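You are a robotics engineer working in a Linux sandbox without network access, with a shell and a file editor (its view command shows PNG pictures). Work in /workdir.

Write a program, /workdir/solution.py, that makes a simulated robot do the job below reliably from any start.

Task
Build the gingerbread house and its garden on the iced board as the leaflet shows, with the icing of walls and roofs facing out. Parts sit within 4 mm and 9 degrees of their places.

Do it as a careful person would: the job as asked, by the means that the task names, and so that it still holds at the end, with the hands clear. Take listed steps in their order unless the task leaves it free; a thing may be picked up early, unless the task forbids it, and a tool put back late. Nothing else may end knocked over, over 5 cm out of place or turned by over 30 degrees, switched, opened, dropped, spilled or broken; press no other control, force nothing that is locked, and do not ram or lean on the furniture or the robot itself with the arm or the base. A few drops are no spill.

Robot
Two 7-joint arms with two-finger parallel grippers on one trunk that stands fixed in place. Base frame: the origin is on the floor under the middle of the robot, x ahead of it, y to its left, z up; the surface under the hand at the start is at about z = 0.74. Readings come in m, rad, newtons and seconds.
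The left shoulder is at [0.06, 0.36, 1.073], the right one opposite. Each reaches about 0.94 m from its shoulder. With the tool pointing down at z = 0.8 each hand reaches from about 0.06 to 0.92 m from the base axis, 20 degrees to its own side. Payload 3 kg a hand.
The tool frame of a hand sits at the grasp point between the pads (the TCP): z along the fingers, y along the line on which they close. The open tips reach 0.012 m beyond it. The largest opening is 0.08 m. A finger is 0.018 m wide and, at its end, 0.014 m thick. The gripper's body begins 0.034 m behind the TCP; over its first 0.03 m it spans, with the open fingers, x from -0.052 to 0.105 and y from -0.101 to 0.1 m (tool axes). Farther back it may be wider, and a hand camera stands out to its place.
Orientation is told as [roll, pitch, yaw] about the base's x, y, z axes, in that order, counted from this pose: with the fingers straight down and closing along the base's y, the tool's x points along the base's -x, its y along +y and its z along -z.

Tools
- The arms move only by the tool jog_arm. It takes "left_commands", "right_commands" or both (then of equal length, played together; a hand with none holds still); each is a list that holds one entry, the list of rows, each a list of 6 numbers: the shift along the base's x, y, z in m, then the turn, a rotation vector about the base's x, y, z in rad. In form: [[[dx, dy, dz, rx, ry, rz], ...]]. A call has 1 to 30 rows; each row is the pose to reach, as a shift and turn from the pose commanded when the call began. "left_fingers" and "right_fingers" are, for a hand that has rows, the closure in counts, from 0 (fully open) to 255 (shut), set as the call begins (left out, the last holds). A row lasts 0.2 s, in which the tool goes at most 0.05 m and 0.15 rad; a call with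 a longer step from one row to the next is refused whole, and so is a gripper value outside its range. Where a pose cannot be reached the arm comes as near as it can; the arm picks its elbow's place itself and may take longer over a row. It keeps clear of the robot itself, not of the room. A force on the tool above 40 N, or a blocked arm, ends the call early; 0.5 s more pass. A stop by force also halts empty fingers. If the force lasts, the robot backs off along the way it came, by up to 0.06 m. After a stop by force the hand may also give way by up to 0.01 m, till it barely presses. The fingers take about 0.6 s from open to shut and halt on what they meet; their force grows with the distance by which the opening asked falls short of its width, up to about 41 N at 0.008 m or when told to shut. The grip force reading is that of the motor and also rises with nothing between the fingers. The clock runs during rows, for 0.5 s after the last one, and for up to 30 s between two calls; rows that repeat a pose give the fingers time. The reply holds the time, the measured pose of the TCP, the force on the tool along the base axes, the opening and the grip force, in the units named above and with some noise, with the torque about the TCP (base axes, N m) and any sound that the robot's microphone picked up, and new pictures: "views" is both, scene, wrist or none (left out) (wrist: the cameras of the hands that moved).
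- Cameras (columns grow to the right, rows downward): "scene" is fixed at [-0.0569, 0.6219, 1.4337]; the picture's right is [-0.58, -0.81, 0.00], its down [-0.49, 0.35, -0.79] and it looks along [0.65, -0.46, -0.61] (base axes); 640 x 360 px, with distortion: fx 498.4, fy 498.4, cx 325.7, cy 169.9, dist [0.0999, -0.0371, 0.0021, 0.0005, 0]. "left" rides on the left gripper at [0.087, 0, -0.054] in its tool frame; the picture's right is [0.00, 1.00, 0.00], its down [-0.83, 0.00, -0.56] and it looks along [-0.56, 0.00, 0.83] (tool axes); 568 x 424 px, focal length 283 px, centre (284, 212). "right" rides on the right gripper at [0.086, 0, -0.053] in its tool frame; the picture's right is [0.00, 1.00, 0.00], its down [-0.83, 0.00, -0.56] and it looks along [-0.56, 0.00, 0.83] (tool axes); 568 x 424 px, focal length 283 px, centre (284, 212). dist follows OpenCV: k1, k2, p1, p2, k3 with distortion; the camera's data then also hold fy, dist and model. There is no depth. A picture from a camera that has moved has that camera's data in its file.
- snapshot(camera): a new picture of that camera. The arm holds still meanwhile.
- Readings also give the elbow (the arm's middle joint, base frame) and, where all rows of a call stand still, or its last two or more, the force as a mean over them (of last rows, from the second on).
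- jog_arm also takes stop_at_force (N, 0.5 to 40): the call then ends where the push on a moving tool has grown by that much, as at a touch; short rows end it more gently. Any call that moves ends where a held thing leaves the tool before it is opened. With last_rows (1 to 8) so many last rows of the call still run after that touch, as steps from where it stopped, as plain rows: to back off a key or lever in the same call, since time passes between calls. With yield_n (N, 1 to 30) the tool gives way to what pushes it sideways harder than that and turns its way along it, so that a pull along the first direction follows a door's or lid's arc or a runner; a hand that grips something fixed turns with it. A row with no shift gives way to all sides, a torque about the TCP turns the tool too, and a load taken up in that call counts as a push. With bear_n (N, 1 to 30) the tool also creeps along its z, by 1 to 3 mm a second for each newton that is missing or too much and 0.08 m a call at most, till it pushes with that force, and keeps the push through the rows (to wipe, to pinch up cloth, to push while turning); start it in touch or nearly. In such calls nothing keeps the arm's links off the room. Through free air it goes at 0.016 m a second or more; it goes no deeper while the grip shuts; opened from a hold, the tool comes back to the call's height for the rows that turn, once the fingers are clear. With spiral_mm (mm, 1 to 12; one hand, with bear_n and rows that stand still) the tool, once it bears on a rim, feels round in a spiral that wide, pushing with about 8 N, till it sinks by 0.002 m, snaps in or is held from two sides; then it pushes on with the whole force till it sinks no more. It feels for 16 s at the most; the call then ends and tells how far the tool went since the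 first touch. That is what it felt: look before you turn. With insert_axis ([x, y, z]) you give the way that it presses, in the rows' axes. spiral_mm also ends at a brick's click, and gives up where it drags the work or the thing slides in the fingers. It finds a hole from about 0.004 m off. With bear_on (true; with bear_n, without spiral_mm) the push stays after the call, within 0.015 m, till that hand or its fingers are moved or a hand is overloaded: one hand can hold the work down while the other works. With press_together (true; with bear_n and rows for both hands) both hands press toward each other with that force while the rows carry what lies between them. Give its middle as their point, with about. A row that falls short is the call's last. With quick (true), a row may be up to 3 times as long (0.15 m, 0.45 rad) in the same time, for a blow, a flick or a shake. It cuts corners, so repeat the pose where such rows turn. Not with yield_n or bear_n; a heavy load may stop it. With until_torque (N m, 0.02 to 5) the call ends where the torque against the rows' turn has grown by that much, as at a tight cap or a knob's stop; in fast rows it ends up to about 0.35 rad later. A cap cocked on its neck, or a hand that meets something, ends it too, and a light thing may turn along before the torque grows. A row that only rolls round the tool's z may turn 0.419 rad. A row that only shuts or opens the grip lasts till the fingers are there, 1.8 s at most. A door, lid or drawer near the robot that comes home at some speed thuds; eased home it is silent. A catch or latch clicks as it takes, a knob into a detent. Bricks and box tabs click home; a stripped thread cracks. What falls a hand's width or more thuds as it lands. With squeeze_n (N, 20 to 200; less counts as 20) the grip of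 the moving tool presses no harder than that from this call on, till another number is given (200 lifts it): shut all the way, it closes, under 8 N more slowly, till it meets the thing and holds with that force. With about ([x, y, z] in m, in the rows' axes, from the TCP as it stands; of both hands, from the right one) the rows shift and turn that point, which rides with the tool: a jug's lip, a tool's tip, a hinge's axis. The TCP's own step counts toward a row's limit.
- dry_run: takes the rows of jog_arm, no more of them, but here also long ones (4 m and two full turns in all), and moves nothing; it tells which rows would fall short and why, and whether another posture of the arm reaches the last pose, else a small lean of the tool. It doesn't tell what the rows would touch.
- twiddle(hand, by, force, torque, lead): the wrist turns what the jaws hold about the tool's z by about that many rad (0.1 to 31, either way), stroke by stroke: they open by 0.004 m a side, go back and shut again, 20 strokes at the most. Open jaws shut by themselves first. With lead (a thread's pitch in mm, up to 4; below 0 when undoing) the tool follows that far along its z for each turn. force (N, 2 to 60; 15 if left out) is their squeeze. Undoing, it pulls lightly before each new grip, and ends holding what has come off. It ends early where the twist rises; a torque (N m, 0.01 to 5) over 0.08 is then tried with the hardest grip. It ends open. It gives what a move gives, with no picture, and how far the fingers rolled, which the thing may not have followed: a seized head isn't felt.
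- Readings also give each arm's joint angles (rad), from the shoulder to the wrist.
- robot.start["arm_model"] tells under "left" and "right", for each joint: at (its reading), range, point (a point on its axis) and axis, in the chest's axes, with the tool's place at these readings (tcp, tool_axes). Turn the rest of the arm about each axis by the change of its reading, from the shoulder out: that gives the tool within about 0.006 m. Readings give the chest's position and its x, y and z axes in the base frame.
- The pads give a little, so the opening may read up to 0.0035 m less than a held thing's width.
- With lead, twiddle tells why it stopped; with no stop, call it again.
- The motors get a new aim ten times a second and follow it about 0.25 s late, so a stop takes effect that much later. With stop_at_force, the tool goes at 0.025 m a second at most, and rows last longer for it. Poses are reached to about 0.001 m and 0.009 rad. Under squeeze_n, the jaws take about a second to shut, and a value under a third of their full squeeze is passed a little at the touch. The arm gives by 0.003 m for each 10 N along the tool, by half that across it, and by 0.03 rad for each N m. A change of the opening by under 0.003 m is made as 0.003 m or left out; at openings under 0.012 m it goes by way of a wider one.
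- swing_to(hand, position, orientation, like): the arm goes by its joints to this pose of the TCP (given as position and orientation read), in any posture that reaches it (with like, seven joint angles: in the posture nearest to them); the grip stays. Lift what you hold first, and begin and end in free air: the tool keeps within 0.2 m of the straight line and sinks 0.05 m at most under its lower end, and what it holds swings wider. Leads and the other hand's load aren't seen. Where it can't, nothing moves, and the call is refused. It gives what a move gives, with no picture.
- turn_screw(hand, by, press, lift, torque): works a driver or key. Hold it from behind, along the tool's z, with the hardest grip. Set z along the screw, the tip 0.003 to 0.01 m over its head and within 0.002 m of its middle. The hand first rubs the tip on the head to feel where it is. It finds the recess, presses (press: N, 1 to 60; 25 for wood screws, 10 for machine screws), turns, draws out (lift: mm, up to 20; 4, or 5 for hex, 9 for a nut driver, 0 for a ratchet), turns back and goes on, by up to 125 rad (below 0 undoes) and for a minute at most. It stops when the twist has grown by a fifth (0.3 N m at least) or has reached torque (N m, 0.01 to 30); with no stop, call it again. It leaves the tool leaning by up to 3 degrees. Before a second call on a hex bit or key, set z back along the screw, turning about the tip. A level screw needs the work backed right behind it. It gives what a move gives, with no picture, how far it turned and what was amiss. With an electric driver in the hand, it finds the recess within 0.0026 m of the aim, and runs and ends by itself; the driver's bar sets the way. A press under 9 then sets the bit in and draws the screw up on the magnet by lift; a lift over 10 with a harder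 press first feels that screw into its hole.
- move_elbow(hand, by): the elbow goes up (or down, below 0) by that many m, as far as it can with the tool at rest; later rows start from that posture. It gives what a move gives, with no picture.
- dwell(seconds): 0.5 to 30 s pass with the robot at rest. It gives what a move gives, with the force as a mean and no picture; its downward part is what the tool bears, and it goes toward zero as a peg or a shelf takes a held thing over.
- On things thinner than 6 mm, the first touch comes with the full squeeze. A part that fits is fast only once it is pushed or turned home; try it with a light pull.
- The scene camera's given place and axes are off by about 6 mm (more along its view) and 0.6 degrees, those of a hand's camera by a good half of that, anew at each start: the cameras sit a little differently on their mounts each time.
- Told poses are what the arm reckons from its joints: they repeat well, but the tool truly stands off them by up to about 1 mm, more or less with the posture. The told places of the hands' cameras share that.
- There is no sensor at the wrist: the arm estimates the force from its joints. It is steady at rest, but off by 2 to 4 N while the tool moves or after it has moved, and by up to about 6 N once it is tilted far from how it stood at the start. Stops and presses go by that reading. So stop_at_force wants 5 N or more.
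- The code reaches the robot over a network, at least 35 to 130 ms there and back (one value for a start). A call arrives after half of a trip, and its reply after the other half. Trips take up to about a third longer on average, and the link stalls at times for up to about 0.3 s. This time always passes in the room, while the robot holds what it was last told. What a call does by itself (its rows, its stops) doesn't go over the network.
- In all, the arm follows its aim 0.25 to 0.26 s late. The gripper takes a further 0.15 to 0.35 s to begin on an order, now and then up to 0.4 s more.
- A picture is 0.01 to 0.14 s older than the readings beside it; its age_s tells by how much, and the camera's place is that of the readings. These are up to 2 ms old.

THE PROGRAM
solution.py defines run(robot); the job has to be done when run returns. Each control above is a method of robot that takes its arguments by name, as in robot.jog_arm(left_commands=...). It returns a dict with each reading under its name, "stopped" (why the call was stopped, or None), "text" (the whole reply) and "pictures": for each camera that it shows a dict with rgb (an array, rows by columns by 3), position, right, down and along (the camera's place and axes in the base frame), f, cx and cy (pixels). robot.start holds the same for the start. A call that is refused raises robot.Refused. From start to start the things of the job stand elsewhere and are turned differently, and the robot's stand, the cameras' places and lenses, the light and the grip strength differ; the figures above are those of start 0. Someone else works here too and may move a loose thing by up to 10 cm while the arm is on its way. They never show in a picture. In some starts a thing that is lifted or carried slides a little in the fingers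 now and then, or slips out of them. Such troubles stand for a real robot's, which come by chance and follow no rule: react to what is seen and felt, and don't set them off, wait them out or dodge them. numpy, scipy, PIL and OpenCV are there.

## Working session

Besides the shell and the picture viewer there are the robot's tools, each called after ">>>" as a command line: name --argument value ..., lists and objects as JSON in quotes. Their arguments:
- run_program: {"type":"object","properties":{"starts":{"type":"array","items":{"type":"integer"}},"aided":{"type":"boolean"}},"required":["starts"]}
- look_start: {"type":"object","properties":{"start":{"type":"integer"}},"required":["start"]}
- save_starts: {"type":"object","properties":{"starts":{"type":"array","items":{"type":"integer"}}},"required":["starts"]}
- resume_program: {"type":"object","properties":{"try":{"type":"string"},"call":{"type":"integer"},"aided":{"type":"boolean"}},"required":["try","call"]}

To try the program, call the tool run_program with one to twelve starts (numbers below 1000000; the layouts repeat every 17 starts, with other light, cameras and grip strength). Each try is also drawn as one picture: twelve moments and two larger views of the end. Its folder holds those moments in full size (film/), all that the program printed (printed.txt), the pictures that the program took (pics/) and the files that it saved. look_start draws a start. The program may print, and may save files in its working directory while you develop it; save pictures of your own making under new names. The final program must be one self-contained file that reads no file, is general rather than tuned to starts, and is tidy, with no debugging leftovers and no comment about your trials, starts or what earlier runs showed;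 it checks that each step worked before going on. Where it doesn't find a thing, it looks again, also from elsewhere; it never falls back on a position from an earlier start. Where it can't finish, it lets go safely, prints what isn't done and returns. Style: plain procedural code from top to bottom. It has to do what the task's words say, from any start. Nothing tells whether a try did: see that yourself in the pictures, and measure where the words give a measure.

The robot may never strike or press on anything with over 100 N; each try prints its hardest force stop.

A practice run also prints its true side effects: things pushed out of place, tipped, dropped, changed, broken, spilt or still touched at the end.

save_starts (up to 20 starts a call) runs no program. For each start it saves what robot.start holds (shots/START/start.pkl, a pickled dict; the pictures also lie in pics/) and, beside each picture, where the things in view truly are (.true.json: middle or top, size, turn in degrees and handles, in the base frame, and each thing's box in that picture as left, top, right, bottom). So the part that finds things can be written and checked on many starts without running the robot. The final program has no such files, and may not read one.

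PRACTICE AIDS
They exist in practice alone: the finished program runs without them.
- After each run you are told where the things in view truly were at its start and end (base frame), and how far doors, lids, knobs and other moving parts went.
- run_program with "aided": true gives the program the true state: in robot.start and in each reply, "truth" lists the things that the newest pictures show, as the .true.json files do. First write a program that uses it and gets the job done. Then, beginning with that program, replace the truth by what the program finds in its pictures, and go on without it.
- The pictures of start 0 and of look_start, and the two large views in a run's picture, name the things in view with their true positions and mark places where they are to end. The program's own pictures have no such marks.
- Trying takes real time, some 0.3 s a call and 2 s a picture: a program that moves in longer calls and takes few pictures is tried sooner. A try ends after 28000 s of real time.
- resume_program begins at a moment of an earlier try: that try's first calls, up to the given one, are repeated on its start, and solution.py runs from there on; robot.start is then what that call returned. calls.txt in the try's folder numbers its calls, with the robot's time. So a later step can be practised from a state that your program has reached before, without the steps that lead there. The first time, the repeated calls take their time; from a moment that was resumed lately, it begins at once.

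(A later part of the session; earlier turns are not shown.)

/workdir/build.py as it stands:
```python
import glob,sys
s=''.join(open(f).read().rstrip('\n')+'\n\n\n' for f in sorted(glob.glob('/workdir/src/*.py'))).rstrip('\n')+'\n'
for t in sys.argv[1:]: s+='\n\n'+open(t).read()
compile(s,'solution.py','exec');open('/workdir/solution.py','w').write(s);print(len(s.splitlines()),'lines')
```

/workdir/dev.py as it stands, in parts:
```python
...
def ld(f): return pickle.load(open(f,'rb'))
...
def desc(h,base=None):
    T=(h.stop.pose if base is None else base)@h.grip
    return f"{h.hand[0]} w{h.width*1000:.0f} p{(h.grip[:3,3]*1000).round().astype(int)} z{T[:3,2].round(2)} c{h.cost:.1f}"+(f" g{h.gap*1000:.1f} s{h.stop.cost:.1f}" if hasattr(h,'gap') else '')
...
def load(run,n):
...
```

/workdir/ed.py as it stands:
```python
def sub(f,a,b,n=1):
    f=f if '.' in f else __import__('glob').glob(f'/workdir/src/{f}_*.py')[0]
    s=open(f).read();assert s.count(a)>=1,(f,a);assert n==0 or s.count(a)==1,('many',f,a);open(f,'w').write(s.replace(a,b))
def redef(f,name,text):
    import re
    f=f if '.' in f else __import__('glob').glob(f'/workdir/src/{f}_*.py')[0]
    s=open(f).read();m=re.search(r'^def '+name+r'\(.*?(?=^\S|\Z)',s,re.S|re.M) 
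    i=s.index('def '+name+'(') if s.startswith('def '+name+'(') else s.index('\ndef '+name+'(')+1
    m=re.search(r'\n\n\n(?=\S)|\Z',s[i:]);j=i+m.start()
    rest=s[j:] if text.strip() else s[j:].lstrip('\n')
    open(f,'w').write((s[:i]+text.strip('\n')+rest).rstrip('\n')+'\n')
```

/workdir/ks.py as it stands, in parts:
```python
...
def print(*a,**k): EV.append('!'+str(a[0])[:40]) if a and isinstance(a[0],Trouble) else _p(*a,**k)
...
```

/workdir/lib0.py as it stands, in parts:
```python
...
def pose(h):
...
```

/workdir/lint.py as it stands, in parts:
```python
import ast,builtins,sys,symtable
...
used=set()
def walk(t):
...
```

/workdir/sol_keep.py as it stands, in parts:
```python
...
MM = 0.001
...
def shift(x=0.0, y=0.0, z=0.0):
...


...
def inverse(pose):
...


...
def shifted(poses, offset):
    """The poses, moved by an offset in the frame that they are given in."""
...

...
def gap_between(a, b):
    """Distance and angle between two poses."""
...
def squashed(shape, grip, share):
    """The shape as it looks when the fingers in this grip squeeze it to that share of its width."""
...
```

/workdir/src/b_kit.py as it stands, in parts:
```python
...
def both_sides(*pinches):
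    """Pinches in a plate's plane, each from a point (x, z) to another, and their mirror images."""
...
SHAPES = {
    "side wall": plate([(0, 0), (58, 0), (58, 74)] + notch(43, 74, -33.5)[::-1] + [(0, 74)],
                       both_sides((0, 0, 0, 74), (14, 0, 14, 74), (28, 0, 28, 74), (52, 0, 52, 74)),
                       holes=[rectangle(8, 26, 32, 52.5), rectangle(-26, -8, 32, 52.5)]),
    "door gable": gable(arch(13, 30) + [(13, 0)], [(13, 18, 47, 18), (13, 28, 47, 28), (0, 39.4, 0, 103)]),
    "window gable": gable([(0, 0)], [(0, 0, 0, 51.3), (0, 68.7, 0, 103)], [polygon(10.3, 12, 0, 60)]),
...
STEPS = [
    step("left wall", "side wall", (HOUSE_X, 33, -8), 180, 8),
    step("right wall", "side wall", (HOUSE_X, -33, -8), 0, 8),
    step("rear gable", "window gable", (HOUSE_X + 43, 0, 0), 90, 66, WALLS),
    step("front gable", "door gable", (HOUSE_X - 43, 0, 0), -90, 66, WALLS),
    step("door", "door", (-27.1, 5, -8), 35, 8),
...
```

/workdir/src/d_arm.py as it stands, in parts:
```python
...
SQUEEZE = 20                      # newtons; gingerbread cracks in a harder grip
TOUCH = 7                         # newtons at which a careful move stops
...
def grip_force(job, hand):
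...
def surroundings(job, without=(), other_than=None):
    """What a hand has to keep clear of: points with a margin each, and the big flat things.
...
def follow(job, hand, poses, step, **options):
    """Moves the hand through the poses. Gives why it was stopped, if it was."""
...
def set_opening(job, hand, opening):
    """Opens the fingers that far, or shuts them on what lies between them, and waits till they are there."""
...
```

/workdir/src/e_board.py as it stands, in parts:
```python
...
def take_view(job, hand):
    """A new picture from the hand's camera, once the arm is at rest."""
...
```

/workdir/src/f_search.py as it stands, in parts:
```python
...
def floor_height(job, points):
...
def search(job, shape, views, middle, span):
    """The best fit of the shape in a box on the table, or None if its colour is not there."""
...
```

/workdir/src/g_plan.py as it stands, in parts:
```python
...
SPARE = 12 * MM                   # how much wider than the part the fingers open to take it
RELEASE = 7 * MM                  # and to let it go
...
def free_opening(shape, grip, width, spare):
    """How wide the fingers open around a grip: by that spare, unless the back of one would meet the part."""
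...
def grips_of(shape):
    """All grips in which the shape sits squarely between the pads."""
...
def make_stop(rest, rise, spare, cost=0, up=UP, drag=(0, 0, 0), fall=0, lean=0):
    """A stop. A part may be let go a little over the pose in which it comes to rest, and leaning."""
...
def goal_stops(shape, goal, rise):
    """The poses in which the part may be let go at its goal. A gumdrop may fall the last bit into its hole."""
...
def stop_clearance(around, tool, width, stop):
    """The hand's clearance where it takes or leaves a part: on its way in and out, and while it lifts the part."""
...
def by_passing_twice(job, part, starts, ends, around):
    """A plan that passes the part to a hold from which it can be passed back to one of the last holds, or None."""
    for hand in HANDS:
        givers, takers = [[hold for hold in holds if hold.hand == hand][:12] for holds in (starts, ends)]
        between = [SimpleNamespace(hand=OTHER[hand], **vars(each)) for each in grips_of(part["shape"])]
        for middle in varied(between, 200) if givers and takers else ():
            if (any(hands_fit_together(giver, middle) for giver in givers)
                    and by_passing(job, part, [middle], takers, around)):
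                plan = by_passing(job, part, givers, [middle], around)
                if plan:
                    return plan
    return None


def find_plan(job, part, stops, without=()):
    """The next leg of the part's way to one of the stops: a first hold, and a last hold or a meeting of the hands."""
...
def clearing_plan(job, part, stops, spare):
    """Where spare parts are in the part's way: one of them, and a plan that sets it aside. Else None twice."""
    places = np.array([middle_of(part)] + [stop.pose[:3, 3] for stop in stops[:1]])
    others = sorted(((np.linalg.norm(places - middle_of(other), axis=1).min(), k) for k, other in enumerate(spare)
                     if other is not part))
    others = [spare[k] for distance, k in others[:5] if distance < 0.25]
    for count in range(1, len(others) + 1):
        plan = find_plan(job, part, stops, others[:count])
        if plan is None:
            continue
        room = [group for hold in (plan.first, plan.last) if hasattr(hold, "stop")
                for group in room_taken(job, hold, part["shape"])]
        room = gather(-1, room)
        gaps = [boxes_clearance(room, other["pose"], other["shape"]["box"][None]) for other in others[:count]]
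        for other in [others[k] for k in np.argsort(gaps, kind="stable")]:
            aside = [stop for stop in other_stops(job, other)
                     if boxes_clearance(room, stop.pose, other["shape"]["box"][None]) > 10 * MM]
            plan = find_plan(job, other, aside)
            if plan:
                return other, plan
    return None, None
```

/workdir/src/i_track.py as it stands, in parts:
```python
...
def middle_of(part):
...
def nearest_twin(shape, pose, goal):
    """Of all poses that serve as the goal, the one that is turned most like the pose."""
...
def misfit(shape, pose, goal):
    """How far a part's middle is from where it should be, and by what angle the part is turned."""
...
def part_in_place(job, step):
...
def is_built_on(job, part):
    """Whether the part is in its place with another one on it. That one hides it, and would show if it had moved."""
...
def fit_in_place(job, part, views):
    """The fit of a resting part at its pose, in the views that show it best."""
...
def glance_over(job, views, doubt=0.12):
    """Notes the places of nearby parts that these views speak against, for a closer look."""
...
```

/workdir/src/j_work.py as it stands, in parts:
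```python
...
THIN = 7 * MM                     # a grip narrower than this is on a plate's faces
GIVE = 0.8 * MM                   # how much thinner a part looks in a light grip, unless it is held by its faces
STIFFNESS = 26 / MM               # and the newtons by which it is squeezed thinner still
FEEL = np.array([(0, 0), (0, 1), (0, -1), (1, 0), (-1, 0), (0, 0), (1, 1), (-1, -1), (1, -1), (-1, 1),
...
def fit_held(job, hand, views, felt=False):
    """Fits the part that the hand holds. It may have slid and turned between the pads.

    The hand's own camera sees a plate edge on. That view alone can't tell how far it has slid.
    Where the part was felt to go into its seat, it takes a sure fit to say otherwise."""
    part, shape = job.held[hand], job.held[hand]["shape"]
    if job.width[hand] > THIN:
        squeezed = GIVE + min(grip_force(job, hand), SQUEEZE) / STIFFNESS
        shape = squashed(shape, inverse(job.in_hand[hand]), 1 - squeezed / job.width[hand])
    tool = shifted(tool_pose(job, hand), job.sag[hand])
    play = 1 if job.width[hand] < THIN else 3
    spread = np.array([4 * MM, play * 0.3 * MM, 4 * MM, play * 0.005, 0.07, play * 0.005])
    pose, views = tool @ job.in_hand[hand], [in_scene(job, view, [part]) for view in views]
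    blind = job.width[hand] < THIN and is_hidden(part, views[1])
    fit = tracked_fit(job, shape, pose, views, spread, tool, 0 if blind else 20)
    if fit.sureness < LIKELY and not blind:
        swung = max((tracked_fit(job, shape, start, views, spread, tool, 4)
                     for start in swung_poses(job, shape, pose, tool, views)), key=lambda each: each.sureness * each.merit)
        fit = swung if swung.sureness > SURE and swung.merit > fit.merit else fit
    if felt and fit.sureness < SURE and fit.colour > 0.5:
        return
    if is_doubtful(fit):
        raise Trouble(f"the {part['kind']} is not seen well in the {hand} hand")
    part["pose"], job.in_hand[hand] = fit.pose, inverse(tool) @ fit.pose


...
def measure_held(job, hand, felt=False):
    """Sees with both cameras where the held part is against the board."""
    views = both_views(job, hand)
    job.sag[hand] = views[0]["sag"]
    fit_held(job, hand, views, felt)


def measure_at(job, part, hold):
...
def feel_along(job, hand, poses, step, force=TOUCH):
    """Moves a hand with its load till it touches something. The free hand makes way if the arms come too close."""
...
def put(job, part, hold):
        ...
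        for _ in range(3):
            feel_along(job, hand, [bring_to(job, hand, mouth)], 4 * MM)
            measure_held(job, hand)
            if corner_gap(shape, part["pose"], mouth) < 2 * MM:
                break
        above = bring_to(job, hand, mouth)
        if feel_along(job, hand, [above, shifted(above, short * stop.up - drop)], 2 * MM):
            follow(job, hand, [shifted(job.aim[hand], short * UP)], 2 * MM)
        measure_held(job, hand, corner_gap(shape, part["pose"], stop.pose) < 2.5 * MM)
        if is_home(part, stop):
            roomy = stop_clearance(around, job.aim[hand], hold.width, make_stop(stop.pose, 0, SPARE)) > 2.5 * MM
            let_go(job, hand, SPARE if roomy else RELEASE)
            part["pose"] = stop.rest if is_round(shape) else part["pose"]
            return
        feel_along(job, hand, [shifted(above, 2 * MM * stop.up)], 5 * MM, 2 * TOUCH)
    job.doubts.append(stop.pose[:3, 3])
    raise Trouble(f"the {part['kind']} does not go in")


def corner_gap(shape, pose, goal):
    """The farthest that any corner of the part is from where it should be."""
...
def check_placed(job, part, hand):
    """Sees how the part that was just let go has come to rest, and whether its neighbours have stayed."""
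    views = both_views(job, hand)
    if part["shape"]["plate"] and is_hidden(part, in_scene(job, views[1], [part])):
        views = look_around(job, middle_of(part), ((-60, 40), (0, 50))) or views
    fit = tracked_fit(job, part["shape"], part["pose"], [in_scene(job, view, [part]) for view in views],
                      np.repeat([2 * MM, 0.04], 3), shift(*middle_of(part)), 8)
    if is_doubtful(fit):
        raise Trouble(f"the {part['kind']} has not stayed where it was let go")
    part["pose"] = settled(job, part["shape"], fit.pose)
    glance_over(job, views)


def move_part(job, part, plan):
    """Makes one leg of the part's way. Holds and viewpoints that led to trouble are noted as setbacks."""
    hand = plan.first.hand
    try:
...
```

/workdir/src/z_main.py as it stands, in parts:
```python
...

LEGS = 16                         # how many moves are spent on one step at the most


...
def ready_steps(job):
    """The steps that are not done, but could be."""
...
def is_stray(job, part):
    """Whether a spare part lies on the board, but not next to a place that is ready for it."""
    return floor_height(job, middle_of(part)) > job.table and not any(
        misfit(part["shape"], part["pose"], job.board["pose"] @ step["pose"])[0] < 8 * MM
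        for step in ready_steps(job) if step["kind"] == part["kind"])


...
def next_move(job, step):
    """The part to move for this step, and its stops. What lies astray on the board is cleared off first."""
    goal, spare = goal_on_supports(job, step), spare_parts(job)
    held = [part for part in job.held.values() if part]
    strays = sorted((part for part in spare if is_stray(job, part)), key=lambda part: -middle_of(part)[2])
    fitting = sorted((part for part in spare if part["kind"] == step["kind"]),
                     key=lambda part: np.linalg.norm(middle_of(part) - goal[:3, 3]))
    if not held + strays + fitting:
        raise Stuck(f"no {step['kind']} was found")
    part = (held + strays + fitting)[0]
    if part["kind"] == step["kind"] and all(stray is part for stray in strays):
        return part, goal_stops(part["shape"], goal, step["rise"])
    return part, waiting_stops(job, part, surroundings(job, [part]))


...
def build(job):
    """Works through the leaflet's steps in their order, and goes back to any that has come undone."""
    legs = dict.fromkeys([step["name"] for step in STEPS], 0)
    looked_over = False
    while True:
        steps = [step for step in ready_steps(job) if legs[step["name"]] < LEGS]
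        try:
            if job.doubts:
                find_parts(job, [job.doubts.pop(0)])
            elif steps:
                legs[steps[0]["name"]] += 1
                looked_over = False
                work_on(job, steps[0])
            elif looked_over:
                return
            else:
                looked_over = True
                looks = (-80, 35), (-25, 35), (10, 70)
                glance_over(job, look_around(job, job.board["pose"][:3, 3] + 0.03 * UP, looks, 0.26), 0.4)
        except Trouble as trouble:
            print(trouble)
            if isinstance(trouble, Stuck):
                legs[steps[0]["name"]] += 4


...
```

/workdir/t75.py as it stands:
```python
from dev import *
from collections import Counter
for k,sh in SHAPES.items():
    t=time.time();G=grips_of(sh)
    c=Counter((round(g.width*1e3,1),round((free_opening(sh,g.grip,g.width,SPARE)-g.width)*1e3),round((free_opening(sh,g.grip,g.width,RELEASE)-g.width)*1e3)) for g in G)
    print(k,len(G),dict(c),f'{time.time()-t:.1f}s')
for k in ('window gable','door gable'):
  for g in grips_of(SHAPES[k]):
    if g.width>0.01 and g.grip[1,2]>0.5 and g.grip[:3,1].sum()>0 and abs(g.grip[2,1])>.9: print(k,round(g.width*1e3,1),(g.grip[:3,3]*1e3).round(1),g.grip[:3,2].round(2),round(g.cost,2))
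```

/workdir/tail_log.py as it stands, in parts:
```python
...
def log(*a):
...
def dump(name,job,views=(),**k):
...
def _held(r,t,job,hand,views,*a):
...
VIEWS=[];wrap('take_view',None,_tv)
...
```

```bash
cd /workdir && python - <<'E'
import glob,re,numpy as np
n=0
for f in sorted(glob.glob('runs/0[123]*/log.txt')):
    if int(f[5:8])<18: continue
    kind='';first=False
    for l in open(f):
        m=re.search(r'PLAN (.*?) \d+s (\w) w(\d+)',l)
        if m: kind=m.group(1)+' w'+m.group(3)
        if 'opening' in l: first=True;n+=1
        m=re.search(r'held s([\d.]+).* ch \[([^]]*)\]\[([^]]*)\].*?(TRUE\[([^]]*)\])?( yaw.*)?$',l)
        if m:
            c=np.array(m.group(2).split(),float);r=np.array(m.group(3).split(),float)
            if first and (np.abs(c).max()>5 or np.abs(r).max()>8): print(f[5:17],l[:6],kind,m.group(1),c,r,m.group(5))
            first=False
print(n)
E
```

```text
018_start104 [522 1 roof w22 0.64 [-0.1  3.8 -5.3] [-3.1 -1.9  0.1] -0.8 -3.9  5.4
018_start104 [1105  short fir foot w6 0.44 [ 0.4  6.  -8. ] [ 4.2 -0.1  0.1] -1.5  7.2 -0.6
018_start104 [1236  roof w22 0.87 [ 0.   1.6 -6.9] [-0.1  0.2 -2.1] -0.1  0.3 -0.5
019_start121 [878 1 yellow gumdrop w17 0.50 [0.5 0.2 1.9] [ -3.5 -12.4   0.2]  34.8  59.7 -29.5
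019_start126 [176 3 window gable w6 0.84 [ 0.2 -5.7 -2. ] [-0.8 -0.  -0.1] -0.3  3.9  3.5
020_start119 [528 9 red gumdrop w17 0.71 [-0.7 -0.9 -5.3] [-1.1  3.6 -0.3] 0.5 0.7 6.6
020_start120 [1043  door gable w6 0.94 [ -1.6  -2.7 -15. ] [ 0.   0.9 -0.3] 1.3 2.6 2.7
020_start123 [361 6 roof w22 0.80 [-8.3  4.1 -2.8] [-1.1 -1.  -1. ] -1.4  4.1  6.4
020_start123 [546 1 roof w22 0.41 [ -0.6 -10.9  -8.3] [-4.6  2.7 -1.1] -0.7  4.3 13.7
020_start127 [412 7 short fir foot w6 0.41 [  0.   -9.9 -13. ] [-10.4   0.2  -0.2] -1.   6.4 -0.9
020_start127 [716 1 red gumdrop w17 0.38 [-0.9  0.9  2.4] [-10.3   3.8   1.8]   50.3 -264.5   -7.3
020_start129 [904 1 red gumdrop w17 0.59 [-1.1 -0.2 -6.7] [-0.6  4.4  0.3] 0.4 0.2 7.8
023_start120 [615 1 short fir foot w6 0.83 [ 0.  -4.3 -6.9] [-3.7  0.1 -0.1] 0.5 2.4 0.5
023_start120 [801 1 yellow gumdrop w17 0.66 [ 1.8 -1.1  0.5] [ -3.6 -10.5   0.4]  34.8  62.  -26.6
023_start123 [616 1 fence w6 0.74 [-0.4  1.  -8.1] [-1.8  0.  -0. ] 1.  0.7 0.5
023_start129 [729 1 red gumdrop w17 0.65 [-0.7 -0.6 -7.3] [-2.  3. -0.]   0.2  60.2 -20.6
023_start130 [603 1 red gumdrop w17 0.71 [-1.8 -0.5 -7.2] [-1.6  4.7  0. ]  69.9 333.4 -33.3
023_start130 [633 1 red gumdrop w17 0.84 [-1.1 -1.  -5.1] [-2.9  3.7 -0.2] 1.  0.4 6.9
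025_start127 [530 9 red gumdrop w17 0.45 [ 7.1 -1.8 26.9] [ -37.8 -117.    -0.2]   4.   58.6 -36.5
027_start138 [583 1 red gumdrop w17 0.76 [10.3  9.9 17.4] [ 78.1 -77.2  -0.2] -1.8 -2.3 -0.1
027_start143 [216 3 door gable w6 0.78 [ 0.1  0.4 -9.8] [ 0.1 -0.  -0. ] -0.1 -1.  -0. 
027_start143 [370 6 ridge w6 0.83 [ 2.4  0.2 -5.8] [ 0.1 -2.6  0. ]  0.1  0.3 -0.9
027_start143 [511 8 short fir tip w32 0.56 [0.4 0.1 0.2] [-9.8 -0.2  0.5] -0.4  0.  -0.8
027_start143 [699 1 fence w6 0.59 [-0.3  3.  -7.7] [ 9.8 -0.1 -0.4] -0.2 -1.6 -2.9
027_start151 [606 1 red gumdrop w17 0.64 [-1.7 -0.4 -5.6] [-1.7  4.8  0. ] 1.7 0.4 7. 
029_start139 [1108  door w6 0.56 [ 0.1 -3.7 -3.1] [-9.9  2.6 -3.6] -3.2 -2.1  3.9
029_start139 [1167  door w6 0.13 [-2.  16.5 20.4] [-78.8  28.1 -32.2] 2.8 9.6 2.8
029_start139 [1449  tall fir foot w6 0.76 [ -0.   -0.7 -16.2] [-0.6  0.2  0.7] -2.1  0.9  0.4
029_start145 [618 1 red gumdrop w17 0.42 [8.4 0.2 6.8] [  0.2 -85.3   0.6] -23.9 441.7 -36. 
037_start163 [667 1 window gable w6 0.07 [ -0.2 -31.5  -5.9] [-18.4  -0.1   0.1]  -0.3  15.7 -15.6
037_start163 [890 1 side wall w6 0.64 [  0.9   4.  -11.1] [ 3.5 -0.   0.1] -1.4 -2.2 -0.2
877
```

```bash
cd /workdir && export OMP_NUM_THREADS=1 OPENBLAS_NUM_THREADS=1 && grep -c DOUBTS runs/02[5-9]_*/log.txt | tr '\n' ' ' | sed 's/runs\///g; s/\/log.txt//g'; grep -n "def in_scene" -A16 src/*.py; cat > t81.py <<'E'
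from dev import *
import sys,os
for run in sys.argv[1:]:
  last=None;out=[]
  for f in sorted(glob.glob(f'runs/{run}/d*_held.pkl')):
    d=ld(f);h=d['hand'];k=d['parts'][d['held'][h][0]][0]
    if not any(w in k for w in ('gable','roof','ridge','chimney','tip')): continue
    if d['held'][h][0]!=last: c=0
    last=d['held'][h][0];c+=1
    if c>2: continue
    job,vs,d=load(run,os.path.basename(f)[1:-4]);p=job.held[h]
    if floor_height(job,middle_of(p))<=job.table: continue
    for s in [s for s in STEPS if any(s['name'] in t['rests_on'] for t in STEPS if t['kind']==k)]:
        q=part_in_place(job,s)
        if q and not is_built_on(job,q):
            fit=fit_in_place(job,q,vs)
            if fit.sureness<0.5: out.append(f"{os.path.basename(f)[1:5]}:{k[:6]}/{s['name'][:8]}:{fit.sureness:.2f}/{fit.evidence}")
  print(run,*out,flush=True)
E
timeout 550 python t81.py 037_start163 $(ls runs | grep -E "^(025|027|029)_")
```

```text
025_start127:0 025_start131:0 025_start132:0 025_start133:0 025_start135:0 025_start136:0 027_start138:0 027_start139:0 027_start141:0 027_start143:0 027_start145:1 027_start151:0 029_start137:0 029_start138:0 029_start139:0 029_start140:0 029_start141:1 029_start145:1 src/e_board.py:27:def in_scene(job, view, without=()):
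src/e_board.py-28-    """The view with the hands and all known things drawn in, but for those left out."""
src/e_board.py-29-    things = standing_things(job) + [part for part in job.held.values() if part]
src/e_board.py-30-    return with_known(view, view["hands"] + [(thing["shape"]["faces"], thing["pose"]) for thing in things
src/e_board.py-31-                                             if not among(thing, without)])
src/e_board.py-32-
src/e_board.py-33-
src/e_board.py-34-def cameras_around(target, distances):
src/e_board.py-35-    """Camera poses that look at the target, with the heading, dip, roll and distance of each."""
src/e_board.py-36-    grid = np.meshgrid(np.arange(-180, 180, 15) * DEG, np.array([20, 30, 42, 55, 70, 85]) * DEG,
src/e_board.py-37-                       np.array([0, -40, 40, -90, 90, 180]) * DEG, distances)
src/e_board.py-38-    heading, dip, roll, distance = [values.ravel() for values in grid]
src/e_board.py-39-    cameras = np.tile(np.eye(4), (len(roll), 1, 1))
src/e_board.py-40-    cameras[:, :3, :3] = Rotation.from_euler("ZYZ", np.c_[heading, dip + 90 * DEG, roll + 90 * DEG]).as_matrix()
src/e_board.py-41-    cameras[:, :3, 3] = target - cameras[:, :3, 2] * distance[:, None]
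src/e_board.py-42-    return SimpleNamespace(poses=cameras, along=cameras[:, :3, 2], heading=heading, dip=dip, roll=roll, distance=distance)
src/e_board.py-43-
037_start163 0667:window/right wa:0.00/467 0671:window/right wa:0.00/507
025_start127
025_start131
025_start132
025_start133
025_start135
025_start136
027_start138
027_start139
027_start141 0354:roof/front ga:0.44/210
027_start143
027_start145
027_start151
029_start137
029_start138
029_start139
029_start140
029_start141
029_start145
```

```bash
cd /workdir && export OMP_NUM_THREADS=1 OPENBLAS_NUM_THREADS=1 && cp -r src bak/src11 && cat > e25.py <<'E'
from ed import *
sub('j','''GIVE = 0.8 * MM                   # how much thinner a part looks in a light grip, unless it is held by its faces
''','''GIVE = 0.8 * MM                   # how much narrower a part looks in a light pinch
''')
sub('j','''    if job.width[hand] > THIN:
        squeezed = GIVE + min(grip_force(job, hand), SQUEEZE) / STIFFNESS
        shape = squashed(shape, inverse(job.in_hand[hand]), 1 - squeezed / job.width[hand])
''','''    squeezed = GIVE + min(grip_force(job, hand), SQUEEZE) / STIFFNESS
    if job.width[hand] < THIN:
        squeezed = max(job.width[hand] - job.reading[hand + "_opening"], -0.5 * MM)
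    shape = squashed(shape, inverse(job.in_hand[hand]), 1 - squeezed / job.width[hand])
''')
sub('j','''    """Sees with both cameras where the held part is against the board."""
''','''    """Sees with both cameras where the held part is against the board. Gives the views."""
''')
sub('j','''    fit_held(job, hand, views, felt)
''','''    fit_held(job, hand, views, felt)
    return views
''')
sub('j','''        measure_held(job, hand, corner_gap(''','''        views = measure_held(job, hand, corner_gap(''')
sub('j','''        feel_along(job, hand, [shifted(above, 2 * MM * stop.up)], 5 * MM, 2 * TOUCH)
    job.doubts.append(stop.pose[:3, 3])
''','''        glance_over(job, views)
        feel_along(job, hand, [shifted(above, 2 * MM * stop.up)], 5 * MM, 2 * TOUCH)
        if job.doubts:
            break
    job.doubts = job.doubts or [stop.pose[:3, 3]]
''')
sub('b','''                       both_sides((0, 0, 0, 74), (14, 0, 14, 74), (28, 0, 28, 74), (52, 0, 52, 74)),
''','''                       both_sides((0, 0, 0, 74), (14, 0, 14, 74), (28, 0, 28, 74), (52, 0, 52, 74),
                                  (17, 0, 17, 32), (17, 52.5, 17, 74), (26, 42, 58, 42)),
''')
sub('z','''    """Whether a spare part lies on the board, but not next to a place that is ready for it."""
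    return floor_height(job, middle_of(part)) > job.table and not any(
        misfit(part["shape"], part["pose"], job.board["pose"] @ step["pose"])[0] < 8 * MM
        for step in ready_steps(job) if step["kind"] == part["kind"])
''','''    """Whether a spare part is on the board, but not with its foot next to a place that is ready for it."""
    places = [nearest_twin(part["shape"], part["pose"], job.board["pose"] @ step["pose"])
              for step in ready_steps(job) if step["kind"] == part["kind"]]
    return (floor_height(job, middle_of(part)) > job.table
            and all(gap_between(part["pose"], place)[0] > 8 * MM for place in places))
''')
E
python e25.py && python build.py && python lint.py; python t75.py | head -1; python - <<'E'
from dev import *
sh=SHAPES['side wall']
for g in grips_of(sh):
    if .01<g.width<.07 and g.grip[1,2]>0.5 and g.grip[:3,1].sum()>0 and g.grip[0,3]>0: print(round(g.width*1e3,1),(g.grip[:3,3]*1e3).round(1),g.grip[:3,2].round(2),round(g.cost,2),round(free_opening(sh,g.grip,g.width,SPARE)*1e3,1))
job,vs,d=load('037_start158','0122_plan');p=job.parts[d['part']]
t=time.time();P=find_plan(job,p,d['stops']);print(time.time()-t,P and desc(P.first),P and P.last and desc(P.last))
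E
```

```text
2880 lines
unused globals {'run'}
long []
side wall 2646 {(np.float64(74.0), 6, 6): 792, (np.float64(32.0), 5, 5): 48, (np.float64(32.0), 5, 7): 12, (np.float64(21.5), 5, 7): 16, (6.0, 12, 7): 1778} 2.8s
32.0 [ 15.5 -11.7  16. ] [ 0.71  0.71 -0.  ] 2.13 37.0
32.0 [ 18.5 -11.7  16. ] [-0.71  0.71  0.  ] 2.13 37.0
21.5 [ 15.5 -11.7  63.2] [ 0.71  0.71 -0.  ] 2.13 26.5
21.5 [ 18.5 -11.7  63.2] [-0.71  0.71  0.  ] 2.13 26.5
32.0 [ 42.  -11.7  43.5] [-0.    0.71 -0.71] 2.05 37.0
32.0 [ 42.  -11.5  41.7] [-0.    0.87 -0.5 ] 2.03 37.0
32.0 [42.  -4.5 42. ] [-0.  1. -0.] 1.36 37.0
32.0 [42.  -8.4 42. ] [-0.  1. -0.] 1.63 37.0
32.0 [ 42.  -11.5  42.3] [0.   0.87 0.5 ] 2.03 37.0
32.0 [ 42.  -11.7  40.5] [0.   0.71 0.71] 2.05 37.0
1.1703746318817139 l w27 p[ 0  0 38] z[-0.  0. -1.] c1.2 g4.8 s0.6 l w27 p[ 0  0 38] z[ 0. -0. -1.] c1.8 g8.0 s0.2
```

```bash
cd /workdir && export OMP_NUM_THREADS=1 OPENBLAS_NUM_THREADS=1 && cat > e26.py <<'E'
from ed import *
sub('g','''    """Where spare parts are in the part's way: one of them, and a plan that sets it aside. Else None twice."""
''','''    """Where spare parts are in the part's way: one of them, and a plan that sets it aside. Else None twice.

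    A neighbour that is not in the way itself may hem in one that is. It is set aside only once."""
''')
sub('g','''        for other in [others[k] for k in np.argsort(gaps, kind="stable")]:
''','''        for other in [others[k] for k in np.argsort(gaps, kind="stable") if gaps[k] < 10 * MM or "aside" not in others[k]]:
''')
sub('g','''            if plan:
                return other, plan
''','''            if plan:
                other["aside"] = True
                return other, plan
''')
sub('z','''LEGS = 16                         # how many moves are spent on one step at the most
''','''LEGS = 14                         # how many moves are spent on a step before it is put off, and again after that
''')
sub('z','''                     key=lambda part: np.linalg.norm(middle_of(part) - goal[:3, 3]))
''','''                     key=lambda part: (part.get("cornered", 0), np.linalg.norm(middle_of(part) - goal[:3, 3])))
''')
sub('z','''    """Works through the leaflet's steps in their order, and goes back to any that has come undone."""
''','''    """Works through the leaflet's steps in their order, and goes back to any that has come undone.

    A step that will not work is put off till the others have made room."""
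''')
sub('z','''        steps = [step for step in ready_steps(job) if legs[step["name"]] < LEGS]
''','''        steps = [step for most in (LEGS, 2 * LEGS) for step in ready_steps(job) if legs[step["name"]] < most]
''')
E
python e26.py && python build.py && python lint.py; python - <<'E'
from dev import *
job,vs,d=load('037_start158','0122_plan');p=job.parts[[i for i,p in enumerate(job.parts) if p['kind']=='side wall' and p['pose'][1,3]>0][0]]
st=goal_stops(p['shape'],job.board['pose']@STEPS[0]['pose'],STEPS[0]['rise'])
t=time.time();P=find_plan(job,p,st);print(time.time()-t,P and desc(P.first),P and P.last and desc(P.last))
E
cat > x_rel.py <<'E'
DUMP='037_start163/d0902_held.pkl'
E
cat > x_rel2.py <<'E'
def build(job):
    hand='right';part=job.held[hand]
    def tr(n):
        take_view(job,'left');take_view(job,hand);dump('x',job,VIEWS);log(n,job.reading[hand+'_opening'],grip_force(job,hand),job.reading[hand+'_ft_force'],[(t['centre'],t['yaw'],t['tilt']) for t in job.reading.get('truth') or [] if 'wall' in t['name']])
    tr('before')
    around=surroundings(job,[part]);roomy=stop_clearance(around,job.aim[hand],6*MM,make_stop(part['pose'],0,SPARE))>2.5*MM;log('roomy',roomy)
    job.held[hand]=None
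    set_opening(job,hand,6*MM+(SPARE if roomy else RELEASE));tr('open')
    follow(job,hand,[job.aim[hand]@shift(z=-15*MM)],8*MM);tr('15')
    follow(job,hand,[job.aim[hand]@shift(z=-40*MM)],8*MM);tr('55')
def clear_hands(job): pass
E
python build.py x_rel.py tail_resume.py x_rel2.py tail_log.py; sed -n 898,908p runs/037_start163/calls.txt | cut -c1-200
```

```text
2885 lines
unused globals {'run'}
long []
1.9119763374328613 None None
3016 lines
898 1418.0 s jog_arm
899 1419.2 s jog_arm
900 1421.2 s jog_arm
901 1422.1 s jog_arm
902 1423.0 s jog_arm
903 1424.6 s jog_arm
904 1426.6 s jog_arm
905 1427.4 s jog_arm
906 1428.3 s jog_arm
907 1429.1 s dry_run
908 1433.9 s jog_arm
```

```bash
cd /workdir && ls && wc -l src/*.py && cat x_rel.py x_rel2.py && cat build.py && cat tail_resume.py
```

```text
bak
build.py
c1.py
c2.py
cfg.py
dev.py
e1.py
e10.py
e11.py
e12.py
e13.py
e14.py
e15.py
e16.py
e17.py
e18.py
e19.py
e2.py
e20.py
e21.py
e22.py
e23.py
e24.py
e25.py
e26.py
e3.py
e4.py
e5.py
e6.py
e7.py
e8.py
e9.py
ed.py
found0.pkl
found14.pkl
found3.pkl
found7.pkl
found9.pkl
geo.py
kd.py
ks.py
lg.sh
lib0.py
lint.py
m1.py
m2.py
m3.py
m4.py
o1
o1.txt
o2
o2.txt
pics
rev_014_start0.pkl
rev_018_start104.pkl
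runs
shots
sol_keep.py
solution.py
src
start0
t1.py
t10.py
t11.py
t12.py
t2.py
t20.py
t21.pkl
t21.py
t22.py
t23.py
t24.py
t25.py
t26.py
t27.py
t28.py
t29.py
t3.py
t30.py
t31.py
t32.py
t33.py
t34.py
t35.py
t36.py
t37.py
t38.py
t4.py
t40.py
t41.py
t42.py
t43.py
t44.py
t45.py
t46.py
t47.py
t48.py
t49.py
t5.py
t50.py
t51.py
t52.py
t53.py
t54.py
t55.py
t56.py
t57.py
t58.py
t59.py
t6.py
t60.py
t61.py
t62.py
t63.py
t64.py
t65.py
t66.py
t7.py
t70.py
t71.py
t72.py
t73.py
t74.py
t75.py
t76.py
t77.py
t78.py
t79.py
t8.py
t80.py
t81.py
t9.py
t_cal.py
t_col.py
tail_drop.py
tail_log.py
tail_resume.py
tail_survey.py
tt.py
v1.py
v2.py
x_crush.py
x_dry.py
x_gab.py
x_ho.py
x_lift.py
x_rel.py
x_rel2.py
   290 src/a_geometry.py
   165 src/b_kit.py
   208 src/c_vision.py
   405 src/d_arm.py
   209 src/e_board.py
   293 src/f_search.py
   436 src/g_plan.py
   124 src/h_corner.py
   180 src/i_track.py
   374 src/j_work.py
   181 src/z_main.py
  2865 total
DUMP='037_start163/d0902_held.pkl'
def build(job):
    hand='right';part=job.held[hand]
    def tr(n):
        take_view(job,'left');take_view(job,hand);dump('x',job,VIEWS);log(n,job.reading[hand+'_opening'],grip_force(job,hand),job.reading[hand+'_ft_force'],[(t['centre'],t['yaw'],t['tilt']) for t in job.reading.get('truth') or [] if 'wall' in t['name']])
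    tr('before')
    around=surroundings(job,[part]);roomy=stop_clearance(around,job.aim[hand],6*MM,make_stop(part['pose'],0,SPARE))>2.5*MM;log('roomy',roomy)
    job.held[hand]=None
    set_opening(job,hand,6*MM+(SPARE if roomy else RELEASE));tr('open')
    follow(job,hand,[job.aim[hand]@shift(z=-15*MM)],8*MM);tr('15')
    follow(job,hand,[job.aim[hand]@shift(z=-40*MM)],8*MM);tr('55')
def clear_hands(job): pass
import glob,sys
s=''.join(open(f).read().rstrip('\n')+'\n\n\n' for f in sorted(glob.glob('/workdir/src/*.py'))).rstrip('\n')+'\n'
for t in sys.argv[1:]: s+='\n\n'+open(t).read()
compile(s,'solution.py','exec');open('/workdir/solution.py','w').write(s);print(len(s.splitlines()),'lines')
import pickle
def new_job(robot):
    d=pickle.load(open('/workdir/runs/'+DUMP,'rb'))
    job=SimpleNamespace(robot=robot,random=np.random.default_rng(1),watching=None,overview=[],doubts=[],**{k:d[k] for k in('reading','table','in_hand','width','mount','balance','lens','arms','aim','setbacks','offset','bias','sag')})
    job.parts=[dict(kind=k,shape=SHAPES[k],pose=T) for k,T in d['parts']];job.held={h:job.parts[i[0]] if i else None for h,i in d['held'].items()}
    job.board=dict(shape=BOARD,pose=d['board']);job.leaflet=dict(shape=LEAFLET,pose=d['leaflet'],margin=3*MM);job.fixtures=[job.leaflet,job.board]
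    for T,b in d['racks']: job.fixtures.append(dict(shape=rack_shape(b[0,0]/MM,b[1,0]/MM),pose=T))
    return job
def survey(job): pass
```

>>> resume_program --try "037_start163" --call 902 --aided true

```text
start 163: the program ran to its end; ended at 1434 s after 11 calls; force stops 0; side effects: none; picture: runs/038_start163/film.png
truly, at the start (base frame, m): gingerbread side wall middle [0.63, 0.245, 0.781], turned -90.0 degrees; gingerbread side wall middle [0.63, -0.245, 0.781], turned -90.0 degrees; gingerbread door gable middle [0.705, 0.245, 0.796], turned -90.0 degrees; gingerbread window gable middle [0.705, -0.245, 0.796], turned -90.0 degrees; gingerbread roof middle [0.401, 0.235, 0.75], turned -6.0 degrees; gingerbread roof middle [0.445, -0.286, 0.75], turned -1.0 degrees; gingerbread ridge middle [0.56, 0.245, 0.763], turned -90.0 degrees; gingerbread chimney middle [0.493, 0.386, 0.76], turned 21.0 degrees; gingerbread door middle [0.49, -0.41, 0.769], turned -90.0 degrees; tall fir foot middle [0.63, 0.385, 0.788], turned -90.0 degrees; tall fir tip middle [0.705, 0.385, 0.79], turned -90.0 degrees; short fir foot middle [0.63, -0.385, 0.776], turned -90.0 degrees; short fir tip middle [0.705, -0.385, 0.777], turned -90.0 degrees; gingerbread fence middle [0.56, -0.22, 0.764], turned -90.0 degrees; gingerbread fence middle [0.56, -0.33, 0.764], turned -90.0 degrees; gumdrop middle [0.416, 0.35, 0.752], turned -137.0 degrees
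truly, at the end (base frame, m): gingerbread side wall middle [0.629, -0.301, 0.781], turned 91.0 degrees; gingerbread window gable middle [0.705, -0.255, 0.796], turned -90.0 degrees; gingerbread roof middle [0.445, -0.286, 0.75], turned -1.0 degrees; gingerbread door middle [0.49, -0.41, 0.769], turned -90.0 degrees; short fir foot middle [0.63, -0.385, 0.776], turned -90.0 degrees; short fir tip middle [0.705, -0.385, 0.777], turned -90.0 degrees; gingerbread fence middle [0.56, -0.22, 0.764], turned -90.0 degrees; gingerbread fence middle [0.56, -0.33, 0.764], turned -90.0 degrees; gumdrop middle [0.417, -0.41, 0.752], turned -50.0 degrees; gumdrop middle [0.449, -0.475, 0.752], turned -132.0 degrees; iced slate board middle [0.57, 0.0, 0.751], turned -90.0 degrees
Not done: left wall, right wall, rear gable, front gable, door, left roof, right roof, ridge, chimney, tall fir foot, short fir foot, tall fir tip, short fir tip, left red gumdrop, right red gumdrop, left yellow gumdrop, right yellow gumdrop, left fence, right fence
11 calls 12s real 2s cpu 149MB
```

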